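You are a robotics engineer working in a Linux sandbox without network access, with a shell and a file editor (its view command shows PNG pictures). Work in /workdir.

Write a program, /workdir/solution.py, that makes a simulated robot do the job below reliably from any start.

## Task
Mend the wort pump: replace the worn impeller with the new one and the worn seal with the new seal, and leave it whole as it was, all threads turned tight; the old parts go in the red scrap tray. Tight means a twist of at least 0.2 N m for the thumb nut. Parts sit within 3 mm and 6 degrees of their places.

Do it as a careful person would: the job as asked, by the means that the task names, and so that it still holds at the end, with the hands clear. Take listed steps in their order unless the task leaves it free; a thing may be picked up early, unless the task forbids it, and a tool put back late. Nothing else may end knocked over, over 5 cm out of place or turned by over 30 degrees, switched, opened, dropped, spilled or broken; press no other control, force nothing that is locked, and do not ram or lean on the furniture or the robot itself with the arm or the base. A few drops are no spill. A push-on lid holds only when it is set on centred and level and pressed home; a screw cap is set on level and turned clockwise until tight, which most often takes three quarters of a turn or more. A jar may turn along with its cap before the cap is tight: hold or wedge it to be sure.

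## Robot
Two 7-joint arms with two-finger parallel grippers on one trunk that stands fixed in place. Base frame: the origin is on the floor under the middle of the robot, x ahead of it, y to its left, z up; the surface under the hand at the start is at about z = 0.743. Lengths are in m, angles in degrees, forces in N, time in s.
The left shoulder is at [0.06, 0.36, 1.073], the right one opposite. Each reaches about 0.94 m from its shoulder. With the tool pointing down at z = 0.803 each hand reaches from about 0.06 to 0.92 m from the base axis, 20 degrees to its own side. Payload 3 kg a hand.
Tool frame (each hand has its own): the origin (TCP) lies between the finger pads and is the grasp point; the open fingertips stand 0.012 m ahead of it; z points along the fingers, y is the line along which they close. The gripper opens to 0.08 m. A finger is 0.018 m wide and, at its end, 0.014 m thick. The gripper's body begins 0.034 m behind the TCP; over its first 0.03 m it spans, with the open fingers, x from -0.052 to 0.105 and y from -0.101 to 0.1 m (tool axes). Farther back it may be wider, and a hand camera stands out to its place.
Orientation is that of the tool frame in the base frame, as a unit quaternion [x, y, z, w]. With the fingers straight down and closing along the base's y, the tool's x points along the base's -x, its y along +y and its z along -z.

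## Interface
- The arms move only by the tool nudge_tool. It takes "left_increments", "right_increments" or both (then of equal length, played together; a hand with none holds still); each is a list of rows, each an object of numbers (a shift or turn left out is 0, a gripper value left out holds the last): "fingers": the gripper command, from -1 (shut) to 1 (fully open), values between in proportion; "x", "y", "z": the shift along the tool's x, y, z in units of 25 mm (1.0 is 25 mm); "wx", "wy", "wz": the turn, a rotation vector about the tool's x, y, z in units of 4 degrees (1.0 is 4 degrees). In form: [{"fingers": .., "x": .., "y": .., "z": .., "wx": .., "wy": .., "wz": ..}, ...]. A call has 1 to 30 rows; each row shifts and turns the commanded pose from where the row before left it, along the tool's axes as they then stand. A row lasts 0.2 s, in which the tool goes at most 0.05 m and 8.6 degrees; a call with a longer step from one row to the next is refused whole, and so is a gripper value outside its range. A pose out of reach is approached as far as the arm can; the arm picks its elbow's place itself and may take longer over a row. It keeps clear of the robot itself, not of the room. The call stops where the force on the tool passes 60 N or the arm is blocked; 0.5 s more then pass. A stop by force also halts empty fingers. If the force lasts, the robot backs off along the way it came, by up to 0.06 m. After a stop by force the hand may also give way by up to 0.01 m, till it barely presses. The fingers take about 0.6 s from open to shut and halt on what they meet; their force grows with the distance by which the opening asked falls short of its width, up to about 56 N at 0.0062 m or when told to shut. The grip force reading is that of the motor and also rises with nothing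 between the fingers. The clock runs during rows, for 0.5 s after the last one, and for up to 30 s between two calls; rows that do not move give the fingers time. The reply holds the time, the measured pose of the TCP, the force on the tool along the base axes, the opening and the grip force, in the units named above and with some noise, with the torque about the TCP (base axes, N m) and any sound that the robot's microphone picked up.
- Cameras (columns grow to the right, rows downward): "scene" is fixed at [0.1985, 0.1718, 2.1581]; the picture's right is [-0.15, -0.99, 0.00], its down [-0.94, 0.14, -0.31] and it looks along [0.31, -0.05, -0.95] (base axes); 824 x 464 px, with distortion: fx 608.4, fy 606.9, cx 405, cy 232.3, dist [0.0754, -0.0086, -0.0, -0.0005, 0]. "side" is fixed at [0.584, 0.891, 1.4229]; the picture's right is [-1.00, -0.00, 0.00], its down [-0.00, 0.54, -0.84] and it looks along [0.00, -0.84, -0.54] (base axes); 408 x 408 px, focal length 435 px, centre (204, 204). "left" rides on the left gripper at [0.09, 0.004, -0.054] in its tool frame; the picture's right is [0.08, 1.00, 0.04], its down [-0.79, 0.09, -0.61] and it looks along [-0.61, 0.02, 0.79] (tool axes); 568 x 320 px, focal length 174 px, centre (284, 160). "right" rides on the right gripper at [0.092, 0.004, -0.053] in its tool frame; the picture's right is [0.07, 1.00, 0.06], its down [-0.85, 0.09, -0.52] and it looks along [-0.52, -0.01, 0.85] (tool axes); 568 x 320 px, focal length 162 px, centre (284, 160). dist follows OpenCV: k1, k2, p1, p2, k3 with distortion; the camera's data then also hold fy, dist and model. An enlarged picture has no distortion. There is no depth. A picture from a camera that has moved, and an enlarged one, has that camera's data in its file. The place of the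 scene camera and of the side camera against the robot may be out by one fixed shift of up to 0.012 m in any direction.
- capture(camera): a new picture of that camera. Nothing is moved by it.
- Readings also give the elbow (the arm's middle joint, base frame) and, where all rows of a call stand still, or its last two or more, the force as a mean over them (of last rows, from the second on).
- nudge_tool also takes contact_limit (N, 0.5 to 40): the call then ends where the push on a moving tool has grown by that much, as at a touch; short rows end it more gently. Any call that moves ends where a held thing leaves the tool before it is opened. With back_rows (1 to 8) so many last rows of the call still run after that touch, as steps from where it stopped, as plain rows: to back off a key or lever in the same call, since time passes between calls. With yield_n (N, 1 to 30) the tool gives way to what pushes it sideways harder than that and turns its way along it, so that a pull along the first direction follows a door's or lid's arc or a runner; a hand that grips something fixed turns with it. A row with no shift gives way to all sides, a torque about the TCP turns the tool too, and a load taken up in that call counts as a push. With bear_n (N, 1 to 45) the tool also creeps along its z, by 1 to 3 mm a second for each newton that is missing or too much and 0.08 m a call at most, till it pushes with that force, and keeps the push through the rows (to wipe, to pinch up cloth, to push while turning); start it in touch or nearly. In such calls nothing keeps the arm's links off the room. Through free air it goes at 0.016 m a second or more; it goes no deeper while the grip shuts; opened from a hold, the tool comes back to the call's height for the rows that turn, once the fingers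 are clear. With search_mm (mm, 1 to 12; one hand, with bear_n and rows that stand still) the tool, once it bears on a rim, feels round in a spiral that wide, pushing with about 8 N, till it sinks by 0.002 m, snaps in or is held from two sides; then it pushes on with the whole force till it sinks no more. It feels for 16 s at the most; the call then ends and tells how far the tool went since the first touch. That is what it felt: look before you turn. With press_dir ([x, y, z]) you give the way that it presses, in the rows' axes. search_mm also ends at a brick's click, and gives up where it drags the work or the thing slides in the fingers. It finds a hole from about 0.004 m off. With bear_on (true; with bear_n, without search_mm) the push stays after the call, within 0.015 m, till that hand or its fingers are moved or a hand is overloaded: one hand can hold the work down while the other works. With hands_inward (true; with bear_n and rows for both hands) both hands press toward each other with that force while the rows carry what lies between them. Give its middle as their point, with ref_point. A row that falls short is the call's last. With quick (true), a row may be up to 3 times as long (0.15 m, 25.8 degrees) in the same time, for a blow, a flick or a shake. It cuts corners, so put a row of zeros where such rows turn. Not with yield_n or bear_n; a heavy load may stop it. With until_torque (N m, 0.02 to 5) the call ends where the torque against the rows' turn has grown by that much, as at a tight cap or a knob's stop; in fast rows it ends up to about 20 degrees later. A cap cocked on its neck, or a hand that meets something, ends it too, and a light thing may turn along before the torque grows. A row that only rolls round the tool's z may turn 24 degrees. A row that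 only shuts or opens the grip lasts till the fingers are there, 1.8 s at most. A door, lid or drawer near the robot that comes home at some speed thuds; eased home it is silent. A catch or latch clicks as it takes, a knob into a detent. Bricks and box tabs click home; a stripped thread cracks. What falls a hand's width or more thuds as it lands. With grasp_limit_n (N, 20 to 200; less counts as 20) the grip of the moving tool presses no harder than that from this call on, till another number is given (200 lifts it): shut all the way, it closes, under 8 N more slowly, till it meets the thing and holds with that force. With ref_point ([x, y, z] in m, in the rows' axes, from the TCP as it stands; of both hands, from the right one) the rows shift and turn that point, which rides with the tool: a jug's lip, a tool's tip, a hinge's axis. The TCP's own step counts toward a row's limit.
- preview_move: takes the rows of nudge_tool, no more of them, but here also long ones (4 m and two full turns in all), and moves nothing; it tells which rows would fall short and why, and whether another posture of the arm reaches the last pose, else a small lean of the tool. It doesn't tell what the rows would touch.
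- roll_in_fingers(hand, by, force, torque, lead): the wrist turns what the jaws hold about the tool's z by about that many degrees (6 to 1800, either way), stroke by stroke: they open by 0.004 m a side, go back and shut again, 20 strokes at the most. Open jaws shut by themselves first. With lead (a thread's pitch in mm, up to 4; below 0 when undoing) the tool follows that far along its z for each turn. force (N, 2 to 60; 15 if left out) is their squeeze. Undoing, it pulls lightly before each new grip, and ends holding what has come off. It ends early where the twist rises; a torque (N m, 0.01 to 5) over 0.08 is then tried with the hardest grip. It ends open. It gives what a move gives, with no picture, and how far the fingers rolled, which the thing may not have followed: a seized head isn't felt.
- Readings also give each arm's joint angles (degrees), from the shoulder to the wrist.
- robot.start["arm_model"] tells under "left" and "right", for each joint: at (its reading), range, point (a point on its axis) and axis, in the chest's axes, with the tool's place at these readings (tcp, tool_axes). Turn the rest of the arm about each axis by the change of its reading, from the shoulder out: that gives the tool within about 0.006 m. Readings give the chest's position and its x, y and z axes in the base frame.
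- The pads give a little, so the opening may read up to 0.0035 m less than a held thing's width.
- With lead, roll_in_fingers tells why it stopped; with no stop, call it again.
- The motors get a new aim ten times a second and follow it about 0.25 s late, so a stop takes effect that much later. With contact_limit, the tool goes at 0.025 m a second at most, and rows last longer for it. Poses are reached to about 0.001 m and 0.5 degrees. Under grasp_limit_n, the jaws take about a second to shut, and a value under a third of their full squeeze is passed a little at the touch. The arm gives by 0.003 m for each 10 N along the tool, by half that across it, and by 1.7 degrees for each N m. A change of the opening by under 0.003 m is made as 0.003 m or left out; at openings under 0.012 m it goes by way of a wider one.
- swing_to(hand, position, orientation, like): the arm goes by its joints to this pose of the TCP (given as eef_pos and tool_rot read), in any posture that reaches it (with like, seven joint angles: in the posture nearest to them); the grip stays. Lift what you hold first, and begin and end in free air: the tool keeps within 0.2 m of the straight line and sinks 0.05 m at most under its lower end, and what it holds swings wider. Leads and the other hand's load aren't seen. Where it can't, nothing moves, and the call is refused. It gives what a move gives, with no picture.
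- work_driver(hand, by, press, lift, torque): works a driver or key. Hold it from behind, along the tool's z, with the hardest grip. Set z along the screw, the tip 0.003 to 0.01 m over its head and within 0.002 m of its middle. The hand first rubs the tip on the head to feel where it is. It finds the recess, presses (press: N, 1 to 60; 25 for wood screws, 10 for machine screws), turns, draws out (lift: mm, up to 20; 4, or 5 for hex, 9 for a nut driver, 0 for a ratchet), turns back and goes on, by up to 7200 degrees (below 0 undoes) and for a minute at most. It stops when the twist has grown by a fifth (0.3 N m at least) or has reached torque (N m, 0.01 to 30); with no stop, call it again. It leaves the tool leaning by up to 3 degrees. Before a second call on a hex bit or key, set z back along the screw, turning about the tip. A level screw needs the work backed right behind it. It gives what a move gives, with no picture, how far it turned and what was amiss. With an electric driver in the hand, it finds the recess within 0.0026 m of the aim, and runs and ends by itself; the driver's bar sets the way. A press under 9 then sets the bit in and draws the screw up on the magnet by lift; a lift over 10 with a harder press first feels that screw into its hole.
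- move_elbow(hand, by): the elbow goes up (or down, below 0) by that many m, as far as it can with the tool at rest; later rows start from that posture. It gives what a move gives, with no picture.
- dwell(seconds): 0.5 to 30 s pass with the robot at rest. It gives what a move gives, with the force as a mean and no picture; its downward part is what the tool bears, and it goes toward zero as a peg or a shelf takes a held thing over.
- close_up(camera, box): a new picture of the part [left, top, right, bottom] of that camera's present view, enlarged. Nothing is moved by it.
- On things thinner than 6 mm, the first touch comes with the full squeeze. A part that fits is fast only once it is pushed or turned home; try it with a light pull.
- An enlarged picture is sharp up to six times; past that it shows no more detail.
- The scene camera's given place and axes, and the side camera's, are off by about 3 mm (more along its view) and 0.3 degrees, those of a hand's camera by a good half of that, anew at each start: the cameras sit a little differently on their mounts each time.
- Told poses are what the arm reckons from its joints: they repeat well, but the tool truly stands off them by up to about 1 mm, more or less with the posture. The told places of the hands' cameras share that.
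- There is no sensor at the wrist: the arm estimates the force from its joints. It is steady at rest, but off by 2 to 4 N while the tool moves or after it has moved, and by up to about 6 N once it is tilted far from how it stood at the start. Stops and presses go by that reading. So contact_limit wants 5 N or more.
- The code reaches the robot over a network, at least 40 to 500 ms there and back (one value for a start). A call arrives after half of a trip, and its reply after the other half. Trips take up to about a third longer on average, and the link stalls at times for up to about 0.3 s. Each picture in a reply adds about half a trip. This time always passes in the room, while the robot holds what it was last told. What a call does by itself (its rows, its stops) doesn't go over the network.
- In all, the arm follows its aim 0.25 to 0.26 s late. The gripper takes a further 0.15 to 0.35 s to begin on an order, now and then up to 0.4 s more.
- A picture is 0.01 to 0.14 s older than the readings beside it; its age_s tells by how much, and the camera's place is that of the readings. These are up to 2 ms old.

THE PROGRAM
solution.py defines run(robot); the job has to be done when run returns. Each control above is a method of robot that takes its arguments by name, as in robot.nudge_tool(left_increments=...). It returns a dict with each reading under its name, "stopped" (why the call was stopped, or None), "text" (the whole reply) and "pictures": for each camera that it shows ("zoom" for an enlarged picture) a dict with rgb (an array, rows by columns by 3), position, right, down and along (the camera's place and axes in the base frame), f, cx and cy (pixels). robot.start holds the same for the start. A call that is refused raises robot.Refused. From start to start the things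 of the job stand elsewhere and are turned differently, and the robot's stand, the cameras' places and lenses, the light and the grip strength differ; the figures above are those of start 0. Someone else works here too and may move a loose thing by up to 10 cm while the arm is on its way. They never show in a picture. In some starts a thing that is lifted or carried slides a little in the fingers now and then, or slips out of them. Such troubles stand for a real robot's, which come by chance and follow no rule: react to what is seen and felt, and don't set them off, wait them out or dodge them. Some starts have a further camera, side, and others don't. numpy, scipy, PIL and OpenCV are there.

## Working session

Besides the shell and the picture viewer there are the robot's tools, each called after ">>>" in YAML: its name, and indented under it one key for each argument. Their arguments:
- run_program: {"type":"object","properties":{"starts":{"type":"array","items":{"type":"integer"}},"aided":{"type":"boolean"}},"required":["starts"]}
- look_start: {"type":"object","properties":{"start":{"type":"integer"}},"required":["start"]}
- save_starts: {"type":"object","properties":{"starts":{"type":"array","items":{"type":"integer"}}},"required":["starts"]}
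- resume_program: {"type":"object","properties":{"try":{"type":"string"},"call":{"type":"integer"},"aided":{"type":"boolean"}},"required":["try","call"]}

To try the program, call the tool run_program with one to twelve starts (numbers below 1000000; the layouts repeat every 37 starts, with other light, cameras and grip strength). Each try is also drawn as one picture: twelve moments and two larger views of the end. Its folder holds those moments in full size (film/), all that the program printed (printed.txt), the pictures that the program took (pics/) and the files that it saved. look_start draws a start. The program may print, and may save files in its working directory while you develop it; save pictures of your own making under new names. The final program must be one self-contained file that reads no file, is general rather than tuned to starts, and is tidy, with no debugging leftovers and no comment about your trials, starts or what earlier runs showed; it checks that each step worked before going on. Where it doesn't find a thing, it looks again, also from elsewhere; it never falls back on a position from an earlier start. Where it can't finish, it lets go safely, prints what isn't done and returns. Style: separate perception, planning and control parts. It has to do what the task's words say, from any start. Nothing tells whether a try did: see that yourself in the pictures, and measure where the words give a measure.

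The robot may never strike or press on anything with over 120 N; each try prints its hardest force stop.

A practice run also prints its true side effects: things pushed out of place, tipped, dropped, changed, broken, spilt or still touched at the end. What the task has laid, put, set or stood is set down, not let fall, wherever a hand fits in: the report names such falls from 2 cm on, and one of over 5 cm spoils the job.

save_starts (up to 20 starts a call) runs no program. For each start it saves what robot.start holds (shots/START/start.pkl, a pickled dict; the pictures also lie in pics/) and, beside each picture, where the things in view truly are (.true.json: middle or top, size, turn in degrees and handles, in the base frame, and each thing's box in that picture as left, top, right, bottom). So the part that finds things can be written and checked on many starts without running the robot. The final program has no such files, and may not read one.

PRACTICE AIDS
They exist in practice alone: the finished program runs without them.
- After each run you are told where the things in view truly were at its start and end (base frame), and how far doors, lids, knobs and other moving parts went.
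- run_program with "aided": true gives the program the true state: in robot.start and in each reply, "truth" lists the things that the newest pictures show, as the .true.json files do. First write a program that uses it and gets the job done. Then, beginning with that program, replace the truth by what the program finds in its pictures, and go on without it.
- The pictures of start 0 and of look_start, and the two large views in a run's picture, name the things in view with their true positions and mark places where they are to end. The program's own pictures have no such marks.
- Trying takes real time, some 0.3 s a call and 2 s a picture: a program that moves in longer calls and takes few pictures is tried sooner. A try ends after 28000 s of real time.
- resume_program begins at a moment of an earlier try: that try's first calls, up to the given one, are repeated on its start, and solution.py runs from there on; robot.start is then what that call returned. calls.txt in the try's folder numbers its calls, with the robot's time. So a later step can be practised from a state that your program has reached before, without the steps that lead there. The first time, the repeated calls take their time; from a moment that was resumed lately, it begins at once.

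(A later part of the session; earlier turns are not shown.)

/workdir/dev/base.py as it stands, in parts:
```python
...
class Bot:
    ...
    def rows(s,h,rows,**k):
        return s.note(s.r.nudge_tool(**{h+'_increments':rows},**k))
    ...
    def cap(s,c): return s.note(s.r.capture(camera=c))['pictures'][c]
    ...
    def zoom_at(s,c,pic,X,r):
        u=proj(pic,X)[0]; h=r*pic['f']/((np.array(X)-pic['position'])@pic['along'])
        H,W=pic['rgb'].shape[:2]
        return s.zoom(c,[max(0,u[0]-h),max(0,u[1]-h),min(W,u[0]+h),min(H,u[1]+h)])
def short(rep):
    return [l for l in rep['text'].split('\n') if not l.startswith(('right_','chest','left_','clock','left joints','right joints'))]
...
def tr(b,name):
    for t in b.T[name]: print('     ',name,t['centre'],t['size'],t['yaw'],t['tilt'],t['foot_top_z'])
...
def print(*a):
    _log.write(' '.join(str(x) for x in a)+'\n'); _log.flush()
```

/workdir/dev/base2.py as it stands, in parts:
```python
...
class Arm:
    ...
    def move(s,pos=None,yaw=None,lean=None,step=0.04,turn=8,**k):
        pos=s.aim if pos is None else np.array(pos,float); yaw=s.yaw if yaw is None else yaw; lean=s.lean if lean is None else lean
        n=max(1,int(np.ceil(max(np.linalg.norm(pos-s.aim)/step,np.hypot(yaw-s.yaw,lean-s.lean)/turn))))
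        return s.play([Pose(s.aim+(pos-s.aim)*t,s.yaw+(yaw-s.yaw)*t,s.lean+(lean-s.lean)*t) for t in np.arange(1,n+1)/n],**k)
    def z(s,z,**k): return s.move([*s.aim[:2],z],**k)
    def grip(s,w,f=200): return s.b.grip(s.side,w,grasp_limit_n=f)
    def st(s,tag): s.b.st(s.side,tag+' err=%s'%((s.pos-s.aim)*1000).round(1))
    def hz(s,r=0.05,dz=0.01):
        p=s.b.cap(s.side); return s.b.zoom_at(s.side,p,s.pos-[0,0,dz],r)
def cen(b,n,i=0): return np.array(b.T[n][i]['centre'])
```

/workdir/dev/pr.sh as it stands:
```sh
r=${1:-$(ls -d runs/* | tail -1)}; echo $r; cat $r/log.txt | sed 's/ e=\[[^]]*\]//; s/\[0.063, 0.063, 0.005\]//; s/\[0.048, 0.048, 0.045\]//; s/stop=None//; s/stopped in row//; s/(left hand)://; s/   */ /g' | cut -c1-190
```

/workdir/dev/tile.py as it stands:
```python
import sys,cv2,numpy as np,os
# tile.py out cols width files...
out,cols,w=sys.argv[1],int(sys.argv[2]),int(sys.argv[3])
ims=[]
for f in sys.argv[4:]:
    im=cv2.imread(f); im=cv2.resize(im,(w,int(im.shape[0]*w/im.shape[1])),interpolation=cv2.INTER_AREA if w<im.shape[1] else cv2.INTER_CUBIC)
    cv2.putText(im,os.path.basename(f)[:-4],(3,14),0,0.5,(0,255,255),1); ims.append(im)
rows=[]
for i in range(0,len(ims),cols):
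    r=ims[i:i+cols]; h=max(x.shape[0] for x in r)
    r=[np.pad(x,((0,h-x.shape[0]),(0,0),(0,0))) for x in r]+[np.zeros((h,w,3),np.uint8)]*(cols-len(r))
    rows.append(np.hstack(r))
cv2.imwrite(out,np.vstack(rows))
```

View /workdir/view/a.png

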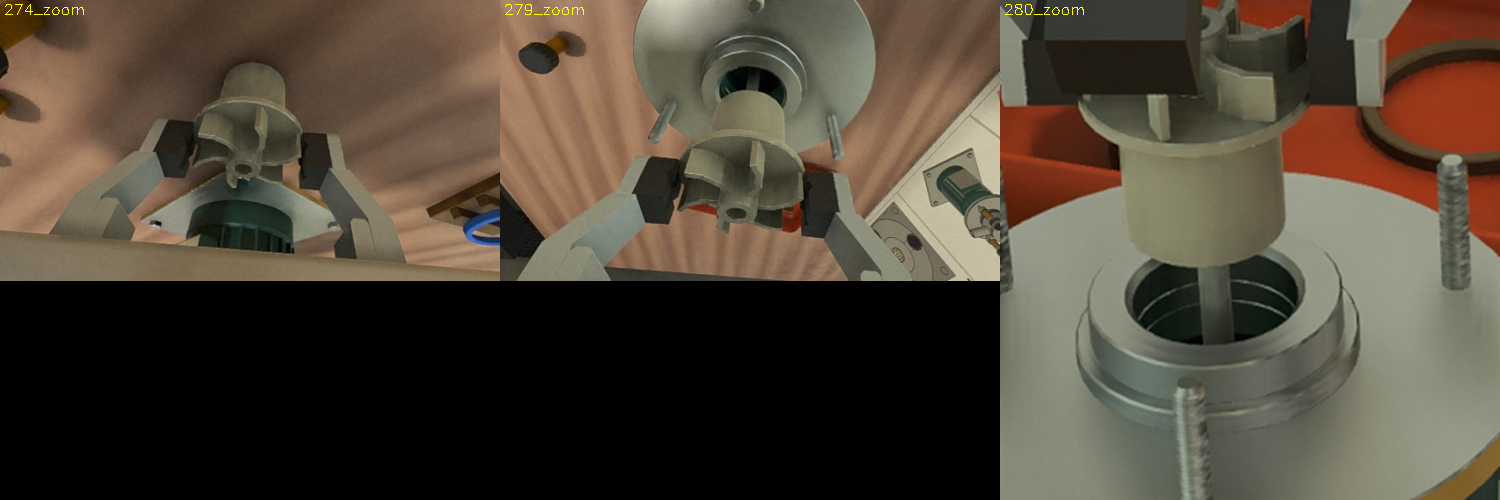

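```bash
cd /workdir && tail -3 runs/024_start0/calls.txt; cat > dev/e17.py <<'EOF'
def u(a): return np.array([np.cos(np.radians(a)),np.sin(np.radians(a)),0])
def run(robot):
    b=Bot(robot); t0=time.time()
    b.rows('left',[{'z':-0.5}]*2); A=Arm(b,'left'); side=b.cap('side'); b.cap('scene')
    c=np.array([0.680,0.1692,0.0]); out=-89
    A.grip(0.058); A.z(0.97,step=0.01); tr(b,'new impeller')
    N='new seal'; sc=cen(b,N); off=np.array([0,0.029,0])
    A.move([*(sc+off)[:2],0.97],0,fingers=0.02); A.z(0.79,step=0.03); A.z(0.759+0.012+0.0012,step=0.003); A.grip(0); A.st('wall'); tr(b,N)
    A.z(0.96,step=0.02); A.move(c+off+[0,0,0.96]); A.z(0.925,step=0.01); tr(b,N); A.hz(0.07)
    e=c-cen(b,N); A.move(A.aim+[e[0],e[1],0])
    A.z(0.9205,step=0.001,contact_limit=6); A.st('release'); tr(b,N)
    A.grip(0.012); tr(b,N); A.z(0.95,step=0.01); tr(b,N); A.hz(0.07,0.05)
    A.move(c+[0,0,0.94],-89,0,fingers=0.056); A.z(0.915,step=0.005)
    A.z(0.895,step=0.002); A.st('press'); tr(b,N); A.z(1.05)
    N='pump cover'; tr(b,N); cv=b.T[N][0]; p=cen(b,N)-u(cv['yaw'])*0.0063
    A.move([p[0],p[1],1.05],cv['yaw']-1,fingers=0.045); A.z(0.86); A.hz(0.1,0.08); A.z(0.813-0.016,step=0.005,contact_limit=7); A.grip(0); A.st('cover'); tr(b,N)
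    A.z(1.02); A.move(c+[0,0,1.02],-90); A.z(0.975,step=0.01); A.st('over'); tr(b,N); A.hz(0.1,0.05)
    for i in range(12):
        r=A.z(A.aim[2]-0.004,step=0.002); A.st('in'); tr(b,N)
        if r or A.force[2]>12: break
    A.z(A.pos[2]); A.grip(0.045); A.z(1.03); tr(b,N); A.hz(0.1,0.1)
    # one nut
    N='thumb nut'; b.cap('scene'); tr(b,N)
    A.move([0.47,0.26,1.03],0); A.z(0.83); A.hz(0.06,0.05); A.z(0.743+0.0433-0.004,step=0.005); A.grip(0,40); A.st('nut'); A.hz(0.04)
    A.z(1.02); A.move([0.6793,0.2232,1.02],90); A.z(0.957,step=0.01); A.st('over'); A.hz(0.04,0.03);  tr(b,N)
    for i in range(8):
        r=A.z(A.aim[2]-0.003,step=0.0015); A.st('in')
        if r or A.force[2]>7: break
    tr(b,N);A.hz(0.04,0.03)
EOF
cat dev/base.py dev/base2.py dev/e17.py > solution.py
```

```text
259 470.1 s nudge_tool
260 471.3 s nudge_tool
261 472.5 s nudge_tool
```

>>> resume_program:
  try: "024_start0"
  call: 261
  aided: true

```text
start 0: the program ran to its end; ended at 563 s after 73 calls; force stops 0; side effects: pump nut is still touched; picture: runs/025_start0/film.png
truly, at the start (base frame, m): new impeller middle [0.571, 0.304, 0.766], turned 157.0 degrees; new seal middle [0.792, 0.355, 0.761], turned -165.0 degrees; pump cover middle [0.68, 0.163, 0.924], turned -89.0 degrees; thumb nut middle [0.729, 0.147, 0.92], turned 138.0 degrees; thumb nut middle [0.679, 0.223, 0.92], turned -109.0 degrees; thumb nut middle [0.632, 0.145, 0.92], turned 109.0 degrees; worn seal middle [0.68, 0.169, 0.887], turned -89.0 degrees; scrap tray top [0.69, -0.105, 0.748], turned -106.0 degrees
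truly, at the end (base frame, m): new impeller middle [0.681, 0.169, 0.885], turned 117.0 degrees; new seal middle [0.68, 0.169, 0.887], turned -163.0 degrees; pump cover middle [0.68, 0.163, 0.924], turned -89.0 degrees; thumb nut middle [0.469, 0.1, 0.765], turned 46.0 degrees; thumb nut middle [0.47, 0.18, 0.765], turned 164.0 degrees; thumb nut middle [0.679, 0.223, 0.926], turned 17.0 degrees; worn impeller middle [0.728, -0.097, 0.77], turned -105.0 degrees; worn seal middle [0.644, -0.118, 0.75], turned -83.0 degrees; scrap tray top [0.692, -0.106, 0.748], turned -105.0 degrees; seal rest middle [0.791, 0.354, 0.751], turned -69.0 degrees; red scrap tray middle [0.692, -0.106, 0.76], turned -105.0 degrees; leaflet middle [1.006, -0.051, 0.882], turned -99.0 degrees
```

```bash
cd /workdir && sh dev/pr.sh | sed 's/T=\[[^]]*\]//'; python dev/tile.py view/a.png 3 500 $(ls $(ls -d runs/* | tail -1)/pics/*zoom.png | tail -9); tail -2 $(ls -d runs/* | tail -1)/calls.txt
```

```text
runs/025_start0
 new impeller [0.681, 0.169, 0.885] 117.0 0 [0.863, 0.908]
[wall err=[-0.3 0.8 -0.4]] t=484.9 p=[0.7914 0.3849 0.7718] F=[-0.8, 2.4, 1.4]  w=0.0046 g=56.0 
 new seal [0.792, 0.356, 0.761] -165.0 0 [0.759, 0.764]
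 new seal [0.68, 0.17, 0.914] -165.0 0 [0.911, 0.917]
[release err=[-0.6 -0.1 0. ]] t=493.2 p=[0.6792 0.1974 0.9205] F=[-0.4, 1.4, 1.5]  w=0.0042 g=56.2 
 new seal [0.679, 0.169, 0.91] -165.0 0 [0.907, 0.913]
 new seal [0.68, 0.169, 0.892] -163.0 10 [0.883, 0.9]
 new seal [0.68, 0.169, 0.892] -163.0 10 [0.883, 0.9]
[press err=[-0. 0.3 12. ]] t=503.2 p=[0.6799 0.1696 0.907 ] F=[-7.8, 2.6, 22.6]  w=0.0562 g=0.4 
 new seal [0.68, 0.169, 0.891] -163.0 9 [0.882, 0.9]
 pump cover [0.588, 0.56, 0.778] [0.14, 0.118, 0.07] 1.0 0 [0.743, 0.813]
[cover err=[ 0.1 0.2 -0.2]] t=515.1 p=[0.5817 0.5601 0.7968] F=[-1.7, 0.7, -0.4]  w=0.0243 g=55.5 
 pump cover [0.588, 0.56, 0.778] [0.14, 0.118, 0.07] 1.0 0 [0.743, 0.813]
[over err=[-0.5 -0.1 -0.2]] t=521.7 p=[0.6794 0.1691 0.9748] F=[-0.6, 1.2, -2.6]  w=0.0243 g=56.3 
 pump cover [0.68, 0.163, 0.956] [0.14, 0.118, 0.07] -89.0 0 [0.921, 0.991]
[in err=[-0.1 0.9 -0.3]] t=523.1 p=[0.6798 0.1701 0.9707] F=[-0.5, 0.8, -0.9]  w=0.0243 g=55.8 
 pump cover [0.68, 0.163, 0.952] [0.14, 0.118, 0.07] -89.0 0 [0.917, 0.987]
[in err=[0.1 0.7 0.2]] t=524.2 p=[0.68 0.1699 0.9672] F=[-0.1, 1.3, -1.7]  w=0.0243 g=56.0 
 pump cover [0.681, 0.163, 0.948] [0.14, 0.118, 0.07] -89.0 0 [0.913, 0.984]
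[in err=[ 0.4 0.6 -0.1]] t=525.4 p=[0.6803 0.1698 0.9629] F=[0.1, 1.5, -0.1]  w=0.0243 g=56.1 
 pump cover [0.681, 0.163, 0.944] [0.14, 0.118, 0.07] -89.0 0 [0.909, 0.98]
[in err=[ 0.3 0. -0.2]] t=526.6 p=[0.6802 0.1692 0.9588] F=[-2.3, 0.8, -1.3]  w=0.0243 g=56.0 
 pump cover [0.681, 0.163, 0.94] [0.14, 0.118, 0.07] -89.0 0 [0.905, 0.976]
[in err=[0.4 0. 0.4]] t=527.8 p=[0.6803 0.1692 0.9554] F=[0.3, 0.6, -1.3]  w=0.0243 g=55.9 
 pump cover [0.681, 0.163, 0.937] [0.14, 0.118, 0.07] -89.0 0 [0.902, 0.972]
[in err=[ 0.4 -0.1 0. ]] t=529.0 p=[0.6803 0.1691 0.951 ] F=[-1.3, 2.3, -1.6]  w=0.0243 g=56.0 
 pump cover [0.681, 0.163, 0.933] [0.14, 0.118, 0.07] -89.0 0 [0.897, 0.968]
[in err=[ 0.5 -0.3 0.3]] t=530.2 p=[0.6804 0.1689 0.9473] F=[-1.2, 1.1, -0.5]  w=0.0243 g=55.9 
 pump cover [0.681, 0.163, 0.929] [0.14, 0.118, 0.07] -89.0 0 [0.893, 0.964]
[in err=[0.5 0. 0.7]] t=531.3 p=[0.6804 0.1692 0.9437] F=[-0.7, 0.5, -1.4]  w=0.0243 g=56.6 
 pump cover [0.681, 0.163, 0.925] [0.14, 0.118, 0.07] -89.0 0 [0.89, 0.961]
[in err=[0.4 0. 3.6]] t=532.5 p=[0.6803 0.1692 0.9426] F=[1.0, 2.2, 3.1]  w=0.0243 g=56.3 
 pump cover [0.681, 0.163, 0.924] [0.14, 0.118, 0.07] -89.0 0 [0.889, 0.959]
[in err=[0.6 0. 7.5]] t=533.7 p=[0.6805 0.1692 0.9425] F=[-1.5, 3.2, 10.8]  w=0.0243 g=56.4 
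 pump cover [0.681, 0.163, 0.924] [0.14, 0.118, 0.07] -89.0 0 [0.889, 0.959]
[in err=[ 0.7 0. 11.5]] t=534.9 p=[0.6806 0.1692 0.9425] F=[-3.5, 3.8, 17.9]  w=0.0243 g=55.5 
 pump cover [0.681, 0.163, 0.924] [0.14, 0.118, 0.07] -89.0 0 [0.889, 0.959]
 pump cover [0.68, 0.163, 0.924] [0.14, 0.118, 0.07] -89.0 0 [0.889, 0.959]
 thumb nut [0.469, 0.1, 0.765] [0.029, 0.029, 0.043] 46.0 0 [0.743, 0.787]
 thumb nut [0.47, 0.18, 0.765] [0.029, 0.029, 0.043] 164.0 0 [0.743, 0.787]
 thumb nut [0.47, 0.26, 0.765] [0.029, 0.029, 0.043] -73.0 0 [0.743, 0.787]
[nut err=[0.3 0.5 0.3]] t=548.2 p=[0.4704 0.2606 0.7827] F=[-1.6, 0.7, 0.4]  w=0.027 g=33.2 
[over err=[0.2 0. 0.7]] t=555.1 p=[0.6795 0.2232 0.9578] F=[-0.3, 0.4, 0.9]  w=0.027 g=33.7 
 thumb nut [0.469, 0.1, 0.765] [0.029, 0.029, 0.043] 46.0 0 [0.743, 0.787]
 thumb nut [0.47, 0.18, 0.765] [0.029, 0.029, 0.043] 164.0 0 [0.743, 0.787]
 thumb nut [0.68, 0.222, 0.94] [0.029, 0.029, 0.043] 17.0 0 [0.918, 0.962]
[in err=[0.4 0.1 0.2]] t=556.5 p=[0.6797 0.2233 0.9543] F=[-0.7, 2.0, 1.2]  w=0.027 g=33.2 
[in err=[0.5 0.2 0.1]] t=557.7 p=[0.6798 0.2234 0.9512] F=[-0.7, 1.1, 0.6]  w=0.027 g=33.3 
[in err=[0.5 0. 0.2]] t=558.9 p=[0.6798 0.2232 0.9483] F=[-0.6, 1.4, 1.5]  w=0.027 g=33.3 
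[in err=[0.2 0.3 0.2]] t=560.1 p=[0.6795 0.2235 0.9453] F=[-1.0, 2.5, 1.0]  w=0.027 g=33.5 
[in err=[-0.2 0.6 1.9]] t=561.3 p=[0.6791 0.2238 0.944 ] F=[-6.5, 2.5, 4.2]  w=0.027 g=33.4 
[in err=[-0.2 0.6 4.9]] t=562.5 p=[0.6791 0.2238 0.944 ] F=[-7.1, 3.2, 8.7]  w=0.027 g=33.5 
 thumb nut [0.469, 0.1, 0.765] [0.029, 0.029, 0.043] 46.0 0 [0.743, 0.787]
 thumb nut [0.47, 0.18, 0.765] [0.029, 0.029, 0.043] 164.0 0 [0.743, 0.787]
 thumb nut [0.679, 0.223, 0.926] [0.029, 0.029, 0.043] 17.0 0 [0.904, 0.948]
333 562.5 s capture
334 562.6 s close_up
```

View /workdir/view/a.png

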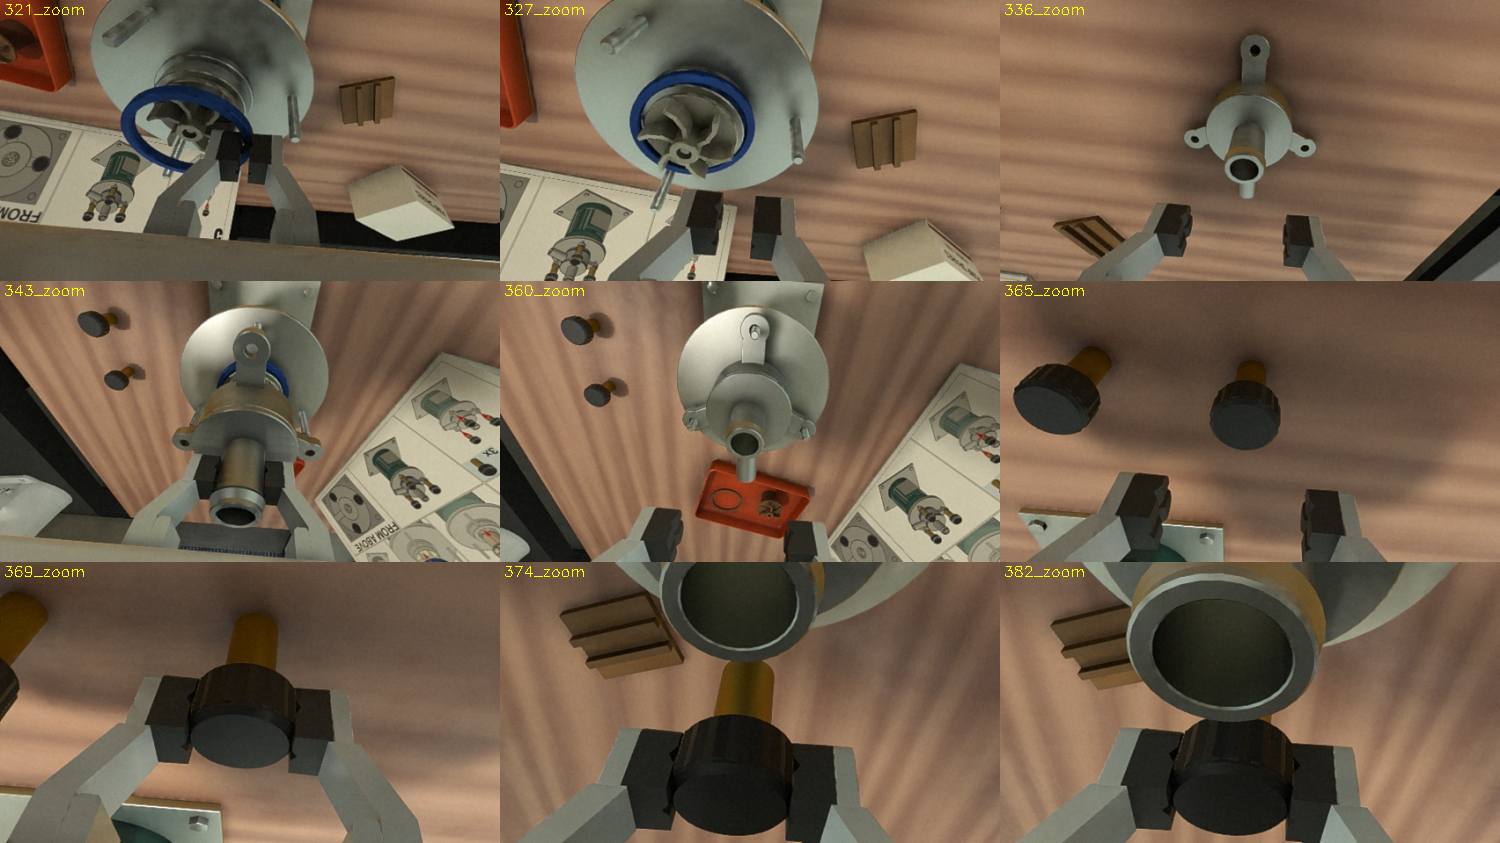

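```bash
cd /workdir && cat > dev/e18.py <<'EOF'
def run(robot):
    b=Bot(robot); t0=time.time()
    b.rows('left',[{'z':-0.196}]); A=Arm(b,'left'); N='thumb nut'
    def nut(): print('      ',max(b.T[N],key=lambda t:t['centre'][2]))
    A.n=8
    z=A.pos[2]
    for i in range(14):
        y1=-165
        A.z(z-0.002)
        r=A.move([*A.aim[:2],z-0.0027],y1,turn=22.5,until_torque=0.3); A.st('turned %.0f'%A.yaw); print('    ',max(b.T[N],key=lambda t:t['centre'][2])['yaw'],short(b.last))
        z=A.pos[2]
        if r: break
        A.z(z); A.grip(0.038); A.z(z+0.035); A.move(None,75,turn=23.5); A.z(z,step=0.012); A.grip(0,40)
    nut()
    A.grip(0)
    for i in range(25):
        A.move(None,A.yaw-1,hold=2); R=A.rot; A.st('cmd %.1f is %.1f'%(A.yaw,np.degrees(np.arctan2(-R[0,1],R[1,1])))); print('    ',max(b.T[N],key=lambda t:t['centre'][2])['yaw'],short(b.last))
    nut()
EOF
cat dev/base.py dev/base2.py dev/e18.py > solution.py
```

```text
(no output)
```

>>> resume_program:
  try: "025_start0"
  call: 334
  aided: true

```text
start 0: the program ran to its end; ended at 689 s after 85 calls; force stops 1, the hardest at 116 N; side effects: pump nut is still touched; picture: runs/026_start0/film.png
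truly, at the start (base frame, m): new impeller middle [0.571, 0.304, 0.766], turned 157.0 degrees; new seal middle [0.792, 0.355, 0.761], turned -165.0 degrees; pump cover middle [0.68, 0.163, 0.924], turned -89.0 degrees; thumb nut middle [0.729, 0.147, 0.92], turned 138.0 degrees; thumb nut middle [0.679, 0.223, 0.92], turned -109.0 degrees; thumb nut middle [0.632, 0.145, 0.92], turned 109.0 degrees; worn seal middle [0.68, 0.169, 0.887], turned -89.0 degrees; scrap tray top [0.69, -0.105, 0.748], turned -106.0 degrees
truly, at the end (base frame, m): new impeller middle [0.681, 0.169, 0.885], turned 117.0 degrees; new seal middle [0.68, 0.169, 0.887], turned -163.0 degrees; pump cover middle [0.68, 0.162, 0.924], turned -89.0 degrees; thumb nut middle [0.469, 0.1, 0.765], turned 46.0 degrees; thumb nut middle [0.47, 0.18, 0.765], turned 164.0 degrees; thumb nut middle [0.679, 0.223, 0.92], turned -115.0 degrees; worn impeller middle [0.728, -0.097, 0.77], turned -105.0 degrees; worn seal middle [0.644, -0.118, 0.75], turned -83.0 degrees; scrap tray top [0.692, -0.106, 0.748], turned -105.0 degrees; seal rest middle [0.791, 0.354, 0.751], turned -69.0 degrees; red scrap tray middle [0.692, -0.106, 0.76], turned -105.0 degrees; leaflet middle [1.006, -0.051, 0.882], turned -99.0 degrees
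```

```bash
cd /workdir && sh dev/pr.sh | sed 's/ err=\[[^]]*\]//'
```

```text
runs/026_start0
[turned -165] t=568.9 p=[0.6778 0.2224 0.943 ] F=[-8.6, -0.8, 6.3] T=[-0.1, 0.15, 0.26] w=0.027 g=33.5 
 122.0 []
[turned -165] t=580.8 p=[0.6779 0.2224 0.9419] F=[-8.9, -0.3, 7.1] T=[0.52, 0.16, 0.17] w=0.027 g=36.7 
 -118.0 []
[turned -165] t=593.0 p=[0.6776 0.2223 0.9407] F=[-8.7, -0.1, 5.4] T=[-0.03, 0.19, 0.25] w=0.027 g=37.2 
 2.0 []
[turned -165] t=605.9 p=[0.6781 0.2223 0.9388] F=[-7.8, 2.1, 4.4] T=[0.04, 0.22, 0.12] w=0.027 g=37.5 
 121.0 []
[turned -165] t=618.9 p=[0.6784 0.2223 0.9375] F=[-5.2, 0.3, 8.4] T=[-0.14, 0.17, 0.16] w=0.027 g=33.1 
 -119.0 []
[turned -165] t=632.2 p=[0.678 0.2221 0.9358] F=[-11.0, -0.2, 7.8] T=[0.07, -0.25, 0.2] w=0.0277 g=33.5 
 0.0 []
[turned -165] t=645.0 p=[0.6781 0.2221 0.9342] F=[-3.5, -1.5, 5.1] T=[0.14, 0.11, 0.16] w=0.0277 g=34.0 
 120.0 []
[turned 224] t=658.3 p=[0.6776 0.2212 0.935 ] F=[4.1, 1.8, 0.2] T=[0.26, 0.2, 0.09] w=0.0274 g=31.5 stop= 11 the force on the tool passed its limit at 116 N (the readings are 
 -91.0 ['stops so far: 1, the hardest at 116 N', ' 11 the force on the tool passed its limit at 116 N (the readings are from after the stop); the commanded pose is now the measured one']
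 {'name': 'thumb nut', 'centre': [0.679, 0.223, 0.921], 'size': [0.029, 0.029, 0.043], 'yaw': -91.0, 'tilt': 0, 'foot_top_z': [0.899, 0.942]}
[cmd 223.1 is -136.8] t=660.8 p=[0.6776 0.2211 0.935 ] F=[5.7, 2.4, -0.4] T=[-0.69, -0.36, 0.06] w=0.0274 g=55.2 
 -91.0 ['stops so far: 1, the hardest at 116 N']
[cmd 222.1 is -137.8] t=662.0 p=[0.6776 0.2212 0.935 ] F=[3.9, 2.4, 0.1] T=[-0.66, -0.44, 0.18] w=0.0274 g=55.6 
 -93.0 ['stops so far: 1, the hardest at 116 N']
[cmd 221.1 is -138.9] t=663.1 p=[0.6776 0.2212 0.9351] F=[2.0, 1.9, 0.0] T=[-0.57, -0.46, 0.13] w=0.027 g=55.6 
 -94.0 ['stops so far: 1, the hardest at 116 N']
[cmd 220.1 is -139.9] t=664.3 p=[0.6775 0.2212 0.9351] F=[2.5, 2.2, -1.0] T=[-0.6, -0.5, 0.03] w=0.0274 g=55.0 
 -95.0 ['stops so far: 1, the hardest at 116 N']
[cmd 219.1 is -141.0] t=665.5 p=[0.6775 0.2212 0.9351] F=[3.8, 2.5, -0.9] T=[-0.38, -0.17, 0.1] w=0.0274 g=55.6 
 -96.0 ['stops so far: 1, the hardest at 116 N']
[cmd 218.1 is -141.9] t=666.7 p=[0.6775 0.2212 0.9351] F=[3.9, 2.1, -0.7] T=[-0.66, -0.25, 0.06] w=0.027 g=55.2 
 -97.0 ['stops so far: 1, the hardest at 116 N']
[cmd 217.1 is -143.0] t=667.9 p=[0.6774 0.2213 0.9351] F=[4.2, 1.6, -1.1] T=[-0.39, -0.28, -0.03] w=0.027 g=55.9 
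 -98.0 ['stops so far: 1, the hardest at 116 N']
[cmd 216.1 is -143.9] t=669.1 p=[0.6774 0.2213 0.9351] F=[2.8, 2.1, -0.3] T=[-0.43, -0.34, -0.02] w=0.027 g=55.7 
 -99.0 ['stops so far: 1, the hardest at 116 N']
[cmd 215.1 is -144.8] t=670.3 p=[0.6774 0.2213 0.9351] F=[2.4, 1.8, 0.2] T=[-0.58, -0.22, 0.01] w=0.0274 g=55.7 
 -100.0 ['stops so far: 1, the hardest at 116 N']
[cmd 214.1 is -146.0] t=671.5 p=[0.6773 0.2214 0.9351] F=[2.6, 0.1, 0.0] T=[-0.25, -0.22, -0.07] w=0.0274 g=55.7 
 -101.0 ['stops so far: 1, the hardest at 116 N']
[cmd 213.1 is -146.8] t=672.7 p=[0.6773 0.2214 0.9351] F=[2.7, 0.1, -0.2] T=[-0.2, -0.25, -0.01] w=0.0274 g=55.6 
 -101.0 ['stops so far: 1, the hardest at 116 N']
[cmd 212.1 is -147.8] t=673.9 p=[0.6773 0.2214 0.9351] F=[2.7, -0.3, -0.8] T=[-0.05, -0.22, 0.03] w=0.0274 g=56.0 
 -102.0 ['stops so far: 1, the hardest at 116 N']
[cmd 211.1 is -148.9] t=675.1 p=[0.6772 0.2214 0.9351] F=[2.4, 1.2, -1.2] T=[-0.16, -0.14, 0.0] w=0.027 g=55.5 
 -103.0 ['stops so far: 1, the hardest at 116 N']
[cmd 210.1 is -149.9] t=676.2 p=[0.6772 0.2215 0.9351] F=[2.3, 1.6, 0.6] T=[-0.25, -0.2, 0.11] w=0.027 g=55.6 
 -104.0 ['stops so far: 1, the hardest at 116 N']
[cmd 209.1 is -150.9] t=677.5 p=[0.6772 0.2215 0.9351] F=[2.6, 1.2, 1.1] T=[-0.21, -0.22, 0.05] w=0.027 g=55.3 
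 -105.0 ['stops so far: 1, the hardest at 116 N']
[cmd 208.1 is -151.8] t=678.7 p=[0.6771 0.2215 0.9351] F=[2.3, 1.4, 1.2] T=[-0.22, -0.25, 0.03] w=0.0274 g=55.7 
 -106.0 ['stops so far: 1, the hardest at 116 N']
[cmd 207.1 is -152.8] t=679.9 p=[0.6771 0.2215 0.9352] F=[3.0, 2.6, 0.3] T=[-0.37, -0.18, 0.03] w=0.0274 g=55.5 
 -107.0 ['stops so far: 1, the hardest at 116 N']
[cmd 206.1 is -153.8] t=681.0 p=[0.6771 0.2216 0.9354] F=[3.4, 1.8, -0.1] T=[-0.35, 0.07, -0.03] w=0.0274 g=55.5 
 -108.0 ['stops so far: 1, the hardest at 116 N']
[cmd 205.1 is -154.9] t=682.2 p=[0.6771 0.2216 0.9354] F=[3.6, 1.7, -0.7] T=[-0.36, -0.18, -0.01] w=0.0274 g=55.6 
 -109.0 ['stops so far: 1, the hardest at 116 N']
[cmd 204.1 is -155.8] t=683.4 p=[0.6771 0.2216 0.9354] F=[4.9, 1.9, -0.4] T=[-0.28, 0.18, -0.01] w=0.0274 g=55.3 
 -110.0 ['stops so far: 1, the hardest at 116 N']
[cmd 203.1 is -156.9] t=684.6 p=[0.6771 0.2217 0.9354] F=[3.4, 2.4, 0.2] T=[-0.33, 0.08, 0.01] w=0.027 g=55.5 
 -111.0 ['stops so far: 1, the hardest at 116 N']
[cmd 202.1 is -157.9] t=685.8 p=[0.6771 0.2217 0.9354] F=[2.9, 1.7, -0.6] T=[-0.17, -0.02, -0.02] w=0.027 g=55.2 
 -112.0 ['stops so far: 1, the hardest at 116 N']
[cmd 201.1 is -158.9] t=687.0 p=[0.6771 0.2218 0.9354] F=[3.8, 1.4, -1.0] T=[-0.28, 0.16, -0.01] w=0.027 g=55.7 
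 -113.0 ['stops so far: 1, the hardest at 116 N']
[cmd 200.1 is -159.9] t=688.1 p=[0.6771 0.2218 0.9354] F=[4.2, 1.0, -0.5] T=[-0.35, 0.11, 0.07] w=0.027 g=55.5 
 -114.0 ['stops so far: 1, the hardest at 116 N']
[cmd 199.1 is -160.9] t=689.3 p=[0.6771 0.2218 0.9354] F=[4.6, 1.4, -0.1] T=[-0.3, 0.13, 0.03] w=0.027 g=55.2 
 -115.0 ['stops so far: 1, the hardest at 116 N']
 {'name': 'thumb nut', 'centre': [0.679, 0.223, 0.92], 'size': [0.029, 0.029, 0.043], 'yaw': -115.0, 'tilt': 0, 'foot_top_z': [0.899, 0.942]}
```

```bash
cd /workdir && grep -n -B3 -A1 "658.3" runs/026_start0/calls.txt; cat > dev/e19.py <<'EOF'
def run(robot):
    b=Bot(robot); side=b.cap('side'); b.st('left','start')
    for i in range(24):
        r=b.rows('left',[{'wz':1.25,'z':0.0006}]*2); b.st('left',str(75-10*(i+1)))
        if r['stopped'] or i in (7,15,17,19): b.zoom_at('side',side,np.array([0.68,0.2,0.94]),0.09)
        if r['stopped']: break
EOF
cat dev/base.py dev/base2.py dev/e19.py > solution.py
```

```text
390-390 652.1 s nudge_tool
391-391 654.0 s nudge_tool
392-392 654.7 s nudge_tool
393:393 658.3 s nudge_tool
394-394 659.6 s nudge_tool
```

>>> resume_program:
  try: "026_start0"
  call: 392
  aided: true

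```text
start 0: the program ran to its end; ended at 679 s after 29 calls; force stops 0; side effects: pump nut is still touched; picture: runs/027_start0/film.png
truly, at the start (base frame, m): new impeller middle [0.571, 0.304, 0.766], turned 157.0 degrees; new seal middle [0.792, 0.355, 0.761], turned -165.0 degrees; pump cover middle [0.68, 0.163, 0.924], turned -89.0 degrees; thumb nut middle [0.729, 0.147, 0.92], turned 138.0 degrees; thumb nut middle [0.679, 0.223, 0.92], turned -109.0 degrees; thumb nut middle [0.632, 0.145, 0.92], turned 109.0 degrees; worn seal middle [0.68, 0.169, 0.887], turned -89.0 degrees; scrap tray top [0.69, -0.105, 0.748], turned -106.0 degrees
truly, at the end (base frame, m): new seal middle [0.68, 0.169, 0.887], turned -163.0 degrees; pump cover middle [0.681, 0.163, 0.924], turned -89.0 degrees; thumb nut middle [0.469, 0.1, 0.765], turned 46.0 degrees; thumb nut middle [0.47, 0.18, 0.765], turned 164.0 degrees; thumb nut middle [0.679, 0.223, 0.92], turned -120.0 degrees; worn impeller middle [0.728, -0.097, 0.77], turned -105.0 degrees; worn seal middle [0.644, -0.118, 0.75], turned -83.0 degrees; scrap tray top [0.692, -0.106, 0.748], turned -105.0 degrees; seal rest middle [0.791, 0.354, 0.751], turned -69.0 degrees; red scrap tray middle [0.692, -0.106, 0.76], turned -105.0 degrees; leaflet middle [1.006, -0.051, 0.882], turned -99.0 degrees
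```

```bash
cd /workdir && sh dev/pr.sh | sed 's/ err=\[[^]]*\]//'; python dev/tile.py view/a.png 3 450 $(ls $(ls -d runs/* | tail -1)/pics/*zoom.png | tail -5)
```

```text
runs/027_start0
[start] t=654.7 p=[0.6794 0.2239 0.9333] F=[-2.4, 3.5, 4.2] T=[-0.02, -0.04, 0.16] w=0.0277 g=33.6 
[65] t=655.9 p=[0.6797 0.2239 0.9333] F=[-1.4, 4.4, 5.4] T=[0.01, 0.04, 0.25] w=0.0277 g=34.1 
[55] t=656.8 p=[0.6799 0.2237 0.9333] F=[-0.1, 3.2, 3.1] T=[-0.28, 0.07, 0.18] w=0.0277 g=33.7 
[45] t=657.8 p=[0.68 0.2237 0.9331] F=[-2.0, 3.5, 5.7] T=[-0.14, -0.04, 0.07] w=0.0277 g=33.6 
[35] t=658.8 p=[0.6802 0.2234 0.9331] F=[-2.4, 2.7, 4.9] T=[0.07, 0.08, -0.08] w=0.0277 g=33.2 
[25] t=659.8 p=[0.6803 0.2232 0.9331] F=[-0.2, 2.1, 4.3] T=[-0.29, -0.04, 0.08] w=0.0277 g=33.7 
[15] t=660.8 p=[0.6806 0.2231 0.933 ] F=[0.8, 2.3, 3.0] T=[-0.16, -0.03, 0.14] w=0.0277 g=33.3 
[5] t=661.8 p=[0.6807 0.2228 0.933 ] F=[1.0, 0.6, 4.1] T=[-0.04, -0.01, 0.14] w=0.0277 g=33.6 
[-5] t=662.9 p=[0.6807 0.2224 0.933 ] F=[1.3, 0.3, 3.8] T=[-0.14, -0.31, 0.52] w=0.0277 g=34.3 
[-15] t=664.0 p=[0.6806 0.2221 0.933 ] F=[-0.1, 1.3, 1.8] T=[-0.4, -0.26, 0.36] w=0.0277 g=34.0 
[-25] t=665.0 p=[0.6806 0.2219 0.9329] F=[-0.3, -0.4, 3.4] T=[-0.18, -0.15, 0.21] w=0.0277 g=34.0 
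[-35] t=665.9 p=[0.6805 0.2217 0.9329] F=[-0.4, -1.5, 4.6] T=[-0.4, -0.18, 0.29] w=0.0277 g=34.3 
[-45] t=666.9 p=[0.6803 0.2215 0.9329] F=[-1.7, 0.5, 3.5] T=[-0.66, -0.17, 0.3] w=0.0277 g=33.6 
[-55] t=667.9 p=[0.68 0.2212 0.933 ] F=[0.4, -1.3, 4.3] T=[-0.59, -0.09, 0.1] w=0.0277 g=33.5 
[-65] t=668.9 p=[0.6798 0.221 0.933 ] F=[-3.5, -1.3, 5.4] T=[-0.33, 0.1, 0.02] w=0.0277 g=33.3 
[-75] t=669.9 p=[0.6795 0.2209 0.933 ] F=[-2.7, -0.1, 5.0] T=[-0.27, 0.19, 0.04] w=0.0277 g=33.6 
[-85] t=670.9 p=[0.6792 0.2209 0.9327] F=[-2.2, -1.8, 2.3] T=[-0.05, 0.02, -0.12] w=0.0277 g=33.6 
[-95] t=672.0 p=[0.679 0.2209 0.9327] F=[-5.0, -2.3, 2.7] T=[-0.09, 0.01, 0.05] w=0.0277 g=33.5 
[-105] t=673.0 p=[0.6787 0.221 0.9327] F=[-3.5, -3.3, 3.6] T=[0.14, 0.05, 0.04] w=0.0277 g=33.4 
[-115] t=674.2 p=[0.6782 0.221 0.9325] F=[-3.5, -0.5, 0.9] T=[-0.12, -0.3, 0.22] w=0.0277 g=33.7 
[-125] t=675.2 p=[0.678 0.2212 0.9325] F=[-5.8, -2.3, 3.3] T=[-0.04, -0.06, 0.17] w=0.0277 g=33.7 
[-135] t=676.3 p=[0.6779 0.2214 0.9325] F=[-5.2, 0.2, 2.9] T=[-0.16, -0.1, 0.63] w=0.0277 g=34.1 
[-145] t=677.3 p=[0.6783 0.2219 0.9338] F=[-7.0, -0.7, 4.7] T=[-0.03, -0.22, 0.25] w=0.0277 g=34.3 
[-155] t=678.3 p=[0.6783 0.222 0.9337] F=[-7.6, -1.5, 5.0] T=[0.03, -0.44, 0.15] w=0.0277 g=33.7 
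[-165] t=679.3 p=[0.6782 0.2221 0.9337] F=[-6.9, -0.7, 6.0] T=[0.11, -0.42, 0.15] w=0.0277 g=34.1 
```

View /workdir/view/a.png

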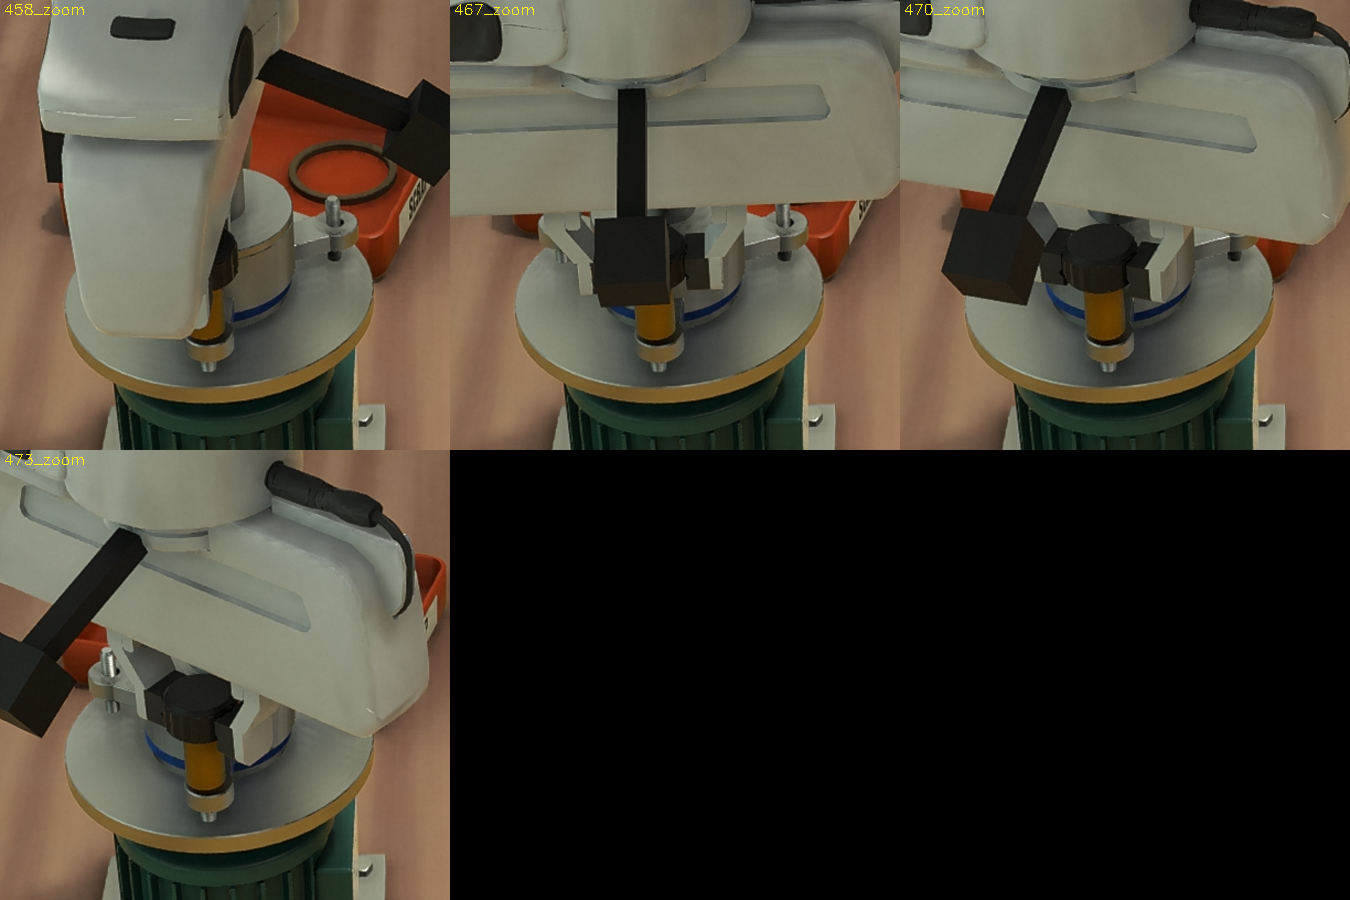

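```bash
cd /workdir && cat > dev/e20.py <<'EOF'
def run(robot):
    b=Bot(robot); t0=time.time()
    b.grip('left',0.038); b.rows('left',[{'z':-0.5}]); A=Arm(b,'left'); N='thumb nut'
    def nut(): t=max(b.T[N],key=lambda t:t['centre'][2]); print('      ',t['centre'],t['yaw'],short(b.last))
    A.move([0.6793,0.2224,0.94],75); A.grip(0,40)
    for i in range(4):
        r=A.move(None,-165,turn=22.5,until_torque=0.3); A.st('turned %.0f'%A.yaw); nut()
        if r: break
        A.grip(0.038); A.z(0.975); A.move(None,75,turn=23.5); A.z(0.94,step=0.012); A.grip(0,40)
    A.grip(0)
    for i in range(16):
        A.move(None,A.yaw-(2 if i<10 else 5),hold=2); R=A.rot; A.st('cmd %.1f is %.1f'%(A.yaw,np.degrees(np.arctan2(-R[0,1],R[1,1])))); nut()
EOF
cat dev/base.py dev/base2.py dev/e20.py > solution.py
```

```text
(no output)
```

>>> resume_program:
  try: "026_start0"
  call: 392
  aided: true

```text
start 0: the program ran to its end; ended at 717 s after 40 calls; force stops 0; side effects: pump nut is still touched; picture: runs/028_start0/film.png
truly, at the start (base frame, m): new impeller middle [0.571, 0.304, 0.766], turned 157.0 degrees; new seal middle [0.792, 0.355, 0.761], turned -165.0 degrees; pump cover middle [0.68, 0.163, 0.924], turned -89.0 degrees; thumb nut middle [0.729, 0.147, 0.92], turned 138.0 degrees; thumb nut middle [0.679, 0.223, 0.92], turned -109.0 degrees; thumb nut middle [0.632, 0.145, 0.92], turned 109.0 degrees; worn seal middle [0.68, 0.169, 0.887], turned -89.0 degrees; scrap tray top [0.69, -0.105, 0.748], turned -106.0 degrees
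truly, at the end (base frame, m): new seal middle [0.68, 0.169, 0.887], turned -163.0 degrees; pump cover middle [0.68, 0.164, 0.926], turned -89.0 degrees; thumb nut middle [0.469, 0.1, 0.765], turned 46.0 degrees; thumb nut middle [0.47, 0.18, 0.765], turned 164.0 degrees; thumb nut middle [0.679, 0.223, 0.918], turned -88.0 degrees; worn impeller middle [0.728, -0.097, 0.77], turned -105.0 degrees; worn seal middle [0.644, -0.118, 0.75], turned -83.0 degrees; scrap tray top [0.692, -0.106, 0.748], turned -105.0 degrees; seal rest middle [0.791, 0.354, 0.751], turned -69.0 degrees; red scrap tray middle [0.692, -0.106, 0.76], turned -105.0 degrees; leaflet middle [1.006, -0.051, 0.882], turned -99.0 degrees
```

```bash
cd /workdir && sh dev/pr.sh | sed 's/ err=\[[^]]*\]//'; grep -m1 "stopped" $(ls -d runs/* | tail -1)/log.txt
```

```text
runs/028_start0
[turned -165] t=662.6 p=[0.6783 0.2222 0.9398] F=[-6.8, -0.5, 0.3] T=[0.09, -0.1, 0.12] w=0.027 g=33.8 
 [0.679, 0.223, 0.92] -120.0 []
[turned -165] t=673.3 p=[0.6783 0.2223 0.9394] F=[-7.0, -1.6, 0.3] T=[0.21, -0.08, 0.12] w=0.027 g=37.2 
 [0.679, 0.223, 0.92] -1.0 []
[turned -165] t=685.9 p=[0.6788 0.2224 0.9385] F=[-4.6, -0.1, 1.9] T=[-0.11, -0.21, 0.11] w=0.027 g=37.2 
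 [0.679, 0.223, 0.919] 119.0 []
[turned 225] t=697.3 p=[0.6793 0.2227 0.9395] F=[4.2, -2.1, -0.4] T=[0.01, 0.17, 0.18] w=0.0274 g=27.6 stop= 11 the torque grew by the amount asked; the commanded pose is now 
 [0.679, 0.223, 0.918] -70.0 [' 11 the torque grew by the amount asked; the commanded pose is now the measured one']
[cmd 222.5 is -137.7] t=699.3 p=[0.6792 0.2227 0.9395] F=[3.7, -1.9, -0.6] T=[0.09, 0.16, 0.15] w=0.027 g=54.0 
 [0.679, 0.223, 0.918] -72.0 []
[cmd 220.5 is -139.8] t=700.5 p=[0.6793 0.2227 0.9395] F=[2.0, -1.0, 0.6] T=[0.13, 0.14, 0.04] w=0.027 g=54.0 
 [0.679, 0.223, 0.918] -74.0 []
[cmd 218.5 is -141.9] t=701.7 p=[0.6793 0.2227 0.9395] F=[1.5, -0.7, 0.6] T=[0.23, -0.11, 0.14] w=0.027 g=53.9 
 [0.679, 0.223, 0.918] -76.0 []
[cmd 216.5 is -143.6] t=702.9 p=[0.6793 0.2226 0.9395] F=[2.4, -1.8, 1.0] T=[0.14, 0.01, 0.18] w=0.027 g=53.8 
 [0.679, 0.223, 0.918] -78.0 []
[cmd 214.5 is -145.8] t=704.0 p=[0.6793 0.2226 0.9395] F=[2.8, -2.4, -0.3] T=[0.18, -0.11, 0.21] w=0.027 g=54.4 
 [0.679, 0.223, 0.918] -80.0 []
[cmd 212.5 is -147.8] t=705.2 p=[0.6793 0.2226 0.9395] F=[1.9, -0.9, -0.5] T=[-0.1, -0.03, 0.28] w=0.027 g=53.8 
 [0.679, 0.223, 0.918] -82.0 []
[cmd 210.5 is -149.6] t=706.4 p=[0.6793 0.2226 0.9395] F=[3.7, -1.7, 0.4] T=[0.04, 0.12, 0.16] w=0.027 g=54.1 
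 [0.679, 0.223, 0.918] -84.0 []
[cmd 208.5 is -151.9] t=707.6 p=[0.6793 0.2226 0.9395] F=[1.9, 0.9, -0.6] T=[-0.1, 0.0, 0.24] w=0.027 g=53.8 
 [0.679, 0.223, 0.918] -86.0 []
[cmd 206.5 is -153.7] t=708.8 p=[0.6793 0.2226 0.9395] F=[3.4, 2.0, 0.5] T=[-0.25, 0.22, 0.34] w=0.027 g=53.8 
 [0.679, 0.223, 0.918] -88.0 []
[cmd 204.5 is -154.0] t=710.0 p=[0.6793 0.2226 0.9395] F=[3.5, -0.9, 0.8] T=[-0.06, 0.16, 1.22] w=0.027 g=54.0 
 [0.679, 0.223, 0.918] -88.0 []
[cmd 199.5 is -159.3] t=711.2 p=[0.68 0.2229 0.9395] F=[2.9, -0.5, 0.2] T=[-0.12, -0.25, 0.99] w=0.0266 g=53.6 
 [0.679, 0.223, 0.918] -88.0 []
[cmd 194.5 is -163.6] t=712.4 p=[0.6797 0.2228 0.9395] F=[1.9, -0.1, -0.8] T=[-0.06, -0.09, 1.45] w=0.0266 g=52.0 
 [0.679, 0.223, 0.918] -88.0 []
[cmd 189.5 is -167.6] t=713.5 p=[0.68 0.2228 0.9395] F=[3.3, -0.7, 0.0] T=[-0.17, 0.14, 1.74] w=0.0266 g=52.8 
 [0.679, 0.223, 0.918] -88.0 []
[cmd 184.5 is -173.3] t=714.7 p=[0.6796 0.2225 0.9395] F=[2.8, -2.6, -0.2] T=[-0.04, 0.12, 1.49] w=0.027 g=54.6 
 [0.679, 0.223, 0.918] -88.0 []
[cmd 179.5 is -178.5] t=715.9 p=[0.6789 0.2224 0.9395] F=[3.0, -0.9, -0.6] T=[-0.08, 0.02, 1.16] w=0.027 g=55.9 
 [0.679, 0.223, 0.918] -88.0 []
[cmd 174.5 is 176.0] t=717.1 p=[0.6792 0.2223 0.9395] F=[1.7, -2.2, 0.1] T=[-0.01, -0.13, 1.24] w=0.027 g=54.6 
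 [0.679, 0.223, 0.918] -88.0 []
[turned 225 err=[0. 0. 0.]] t=697.3 p=[0.6793 0.2227 0.9395] e=[   0.      0.   -135.48] F=[4.2, -2.1, -0.4] T=[0.01, 0.17, 0.18] w=0.0274 g=27.6 stop=stopped in row 11 (left hand): the torque grew by the amount asked; the commanded pose is now the measured one
```

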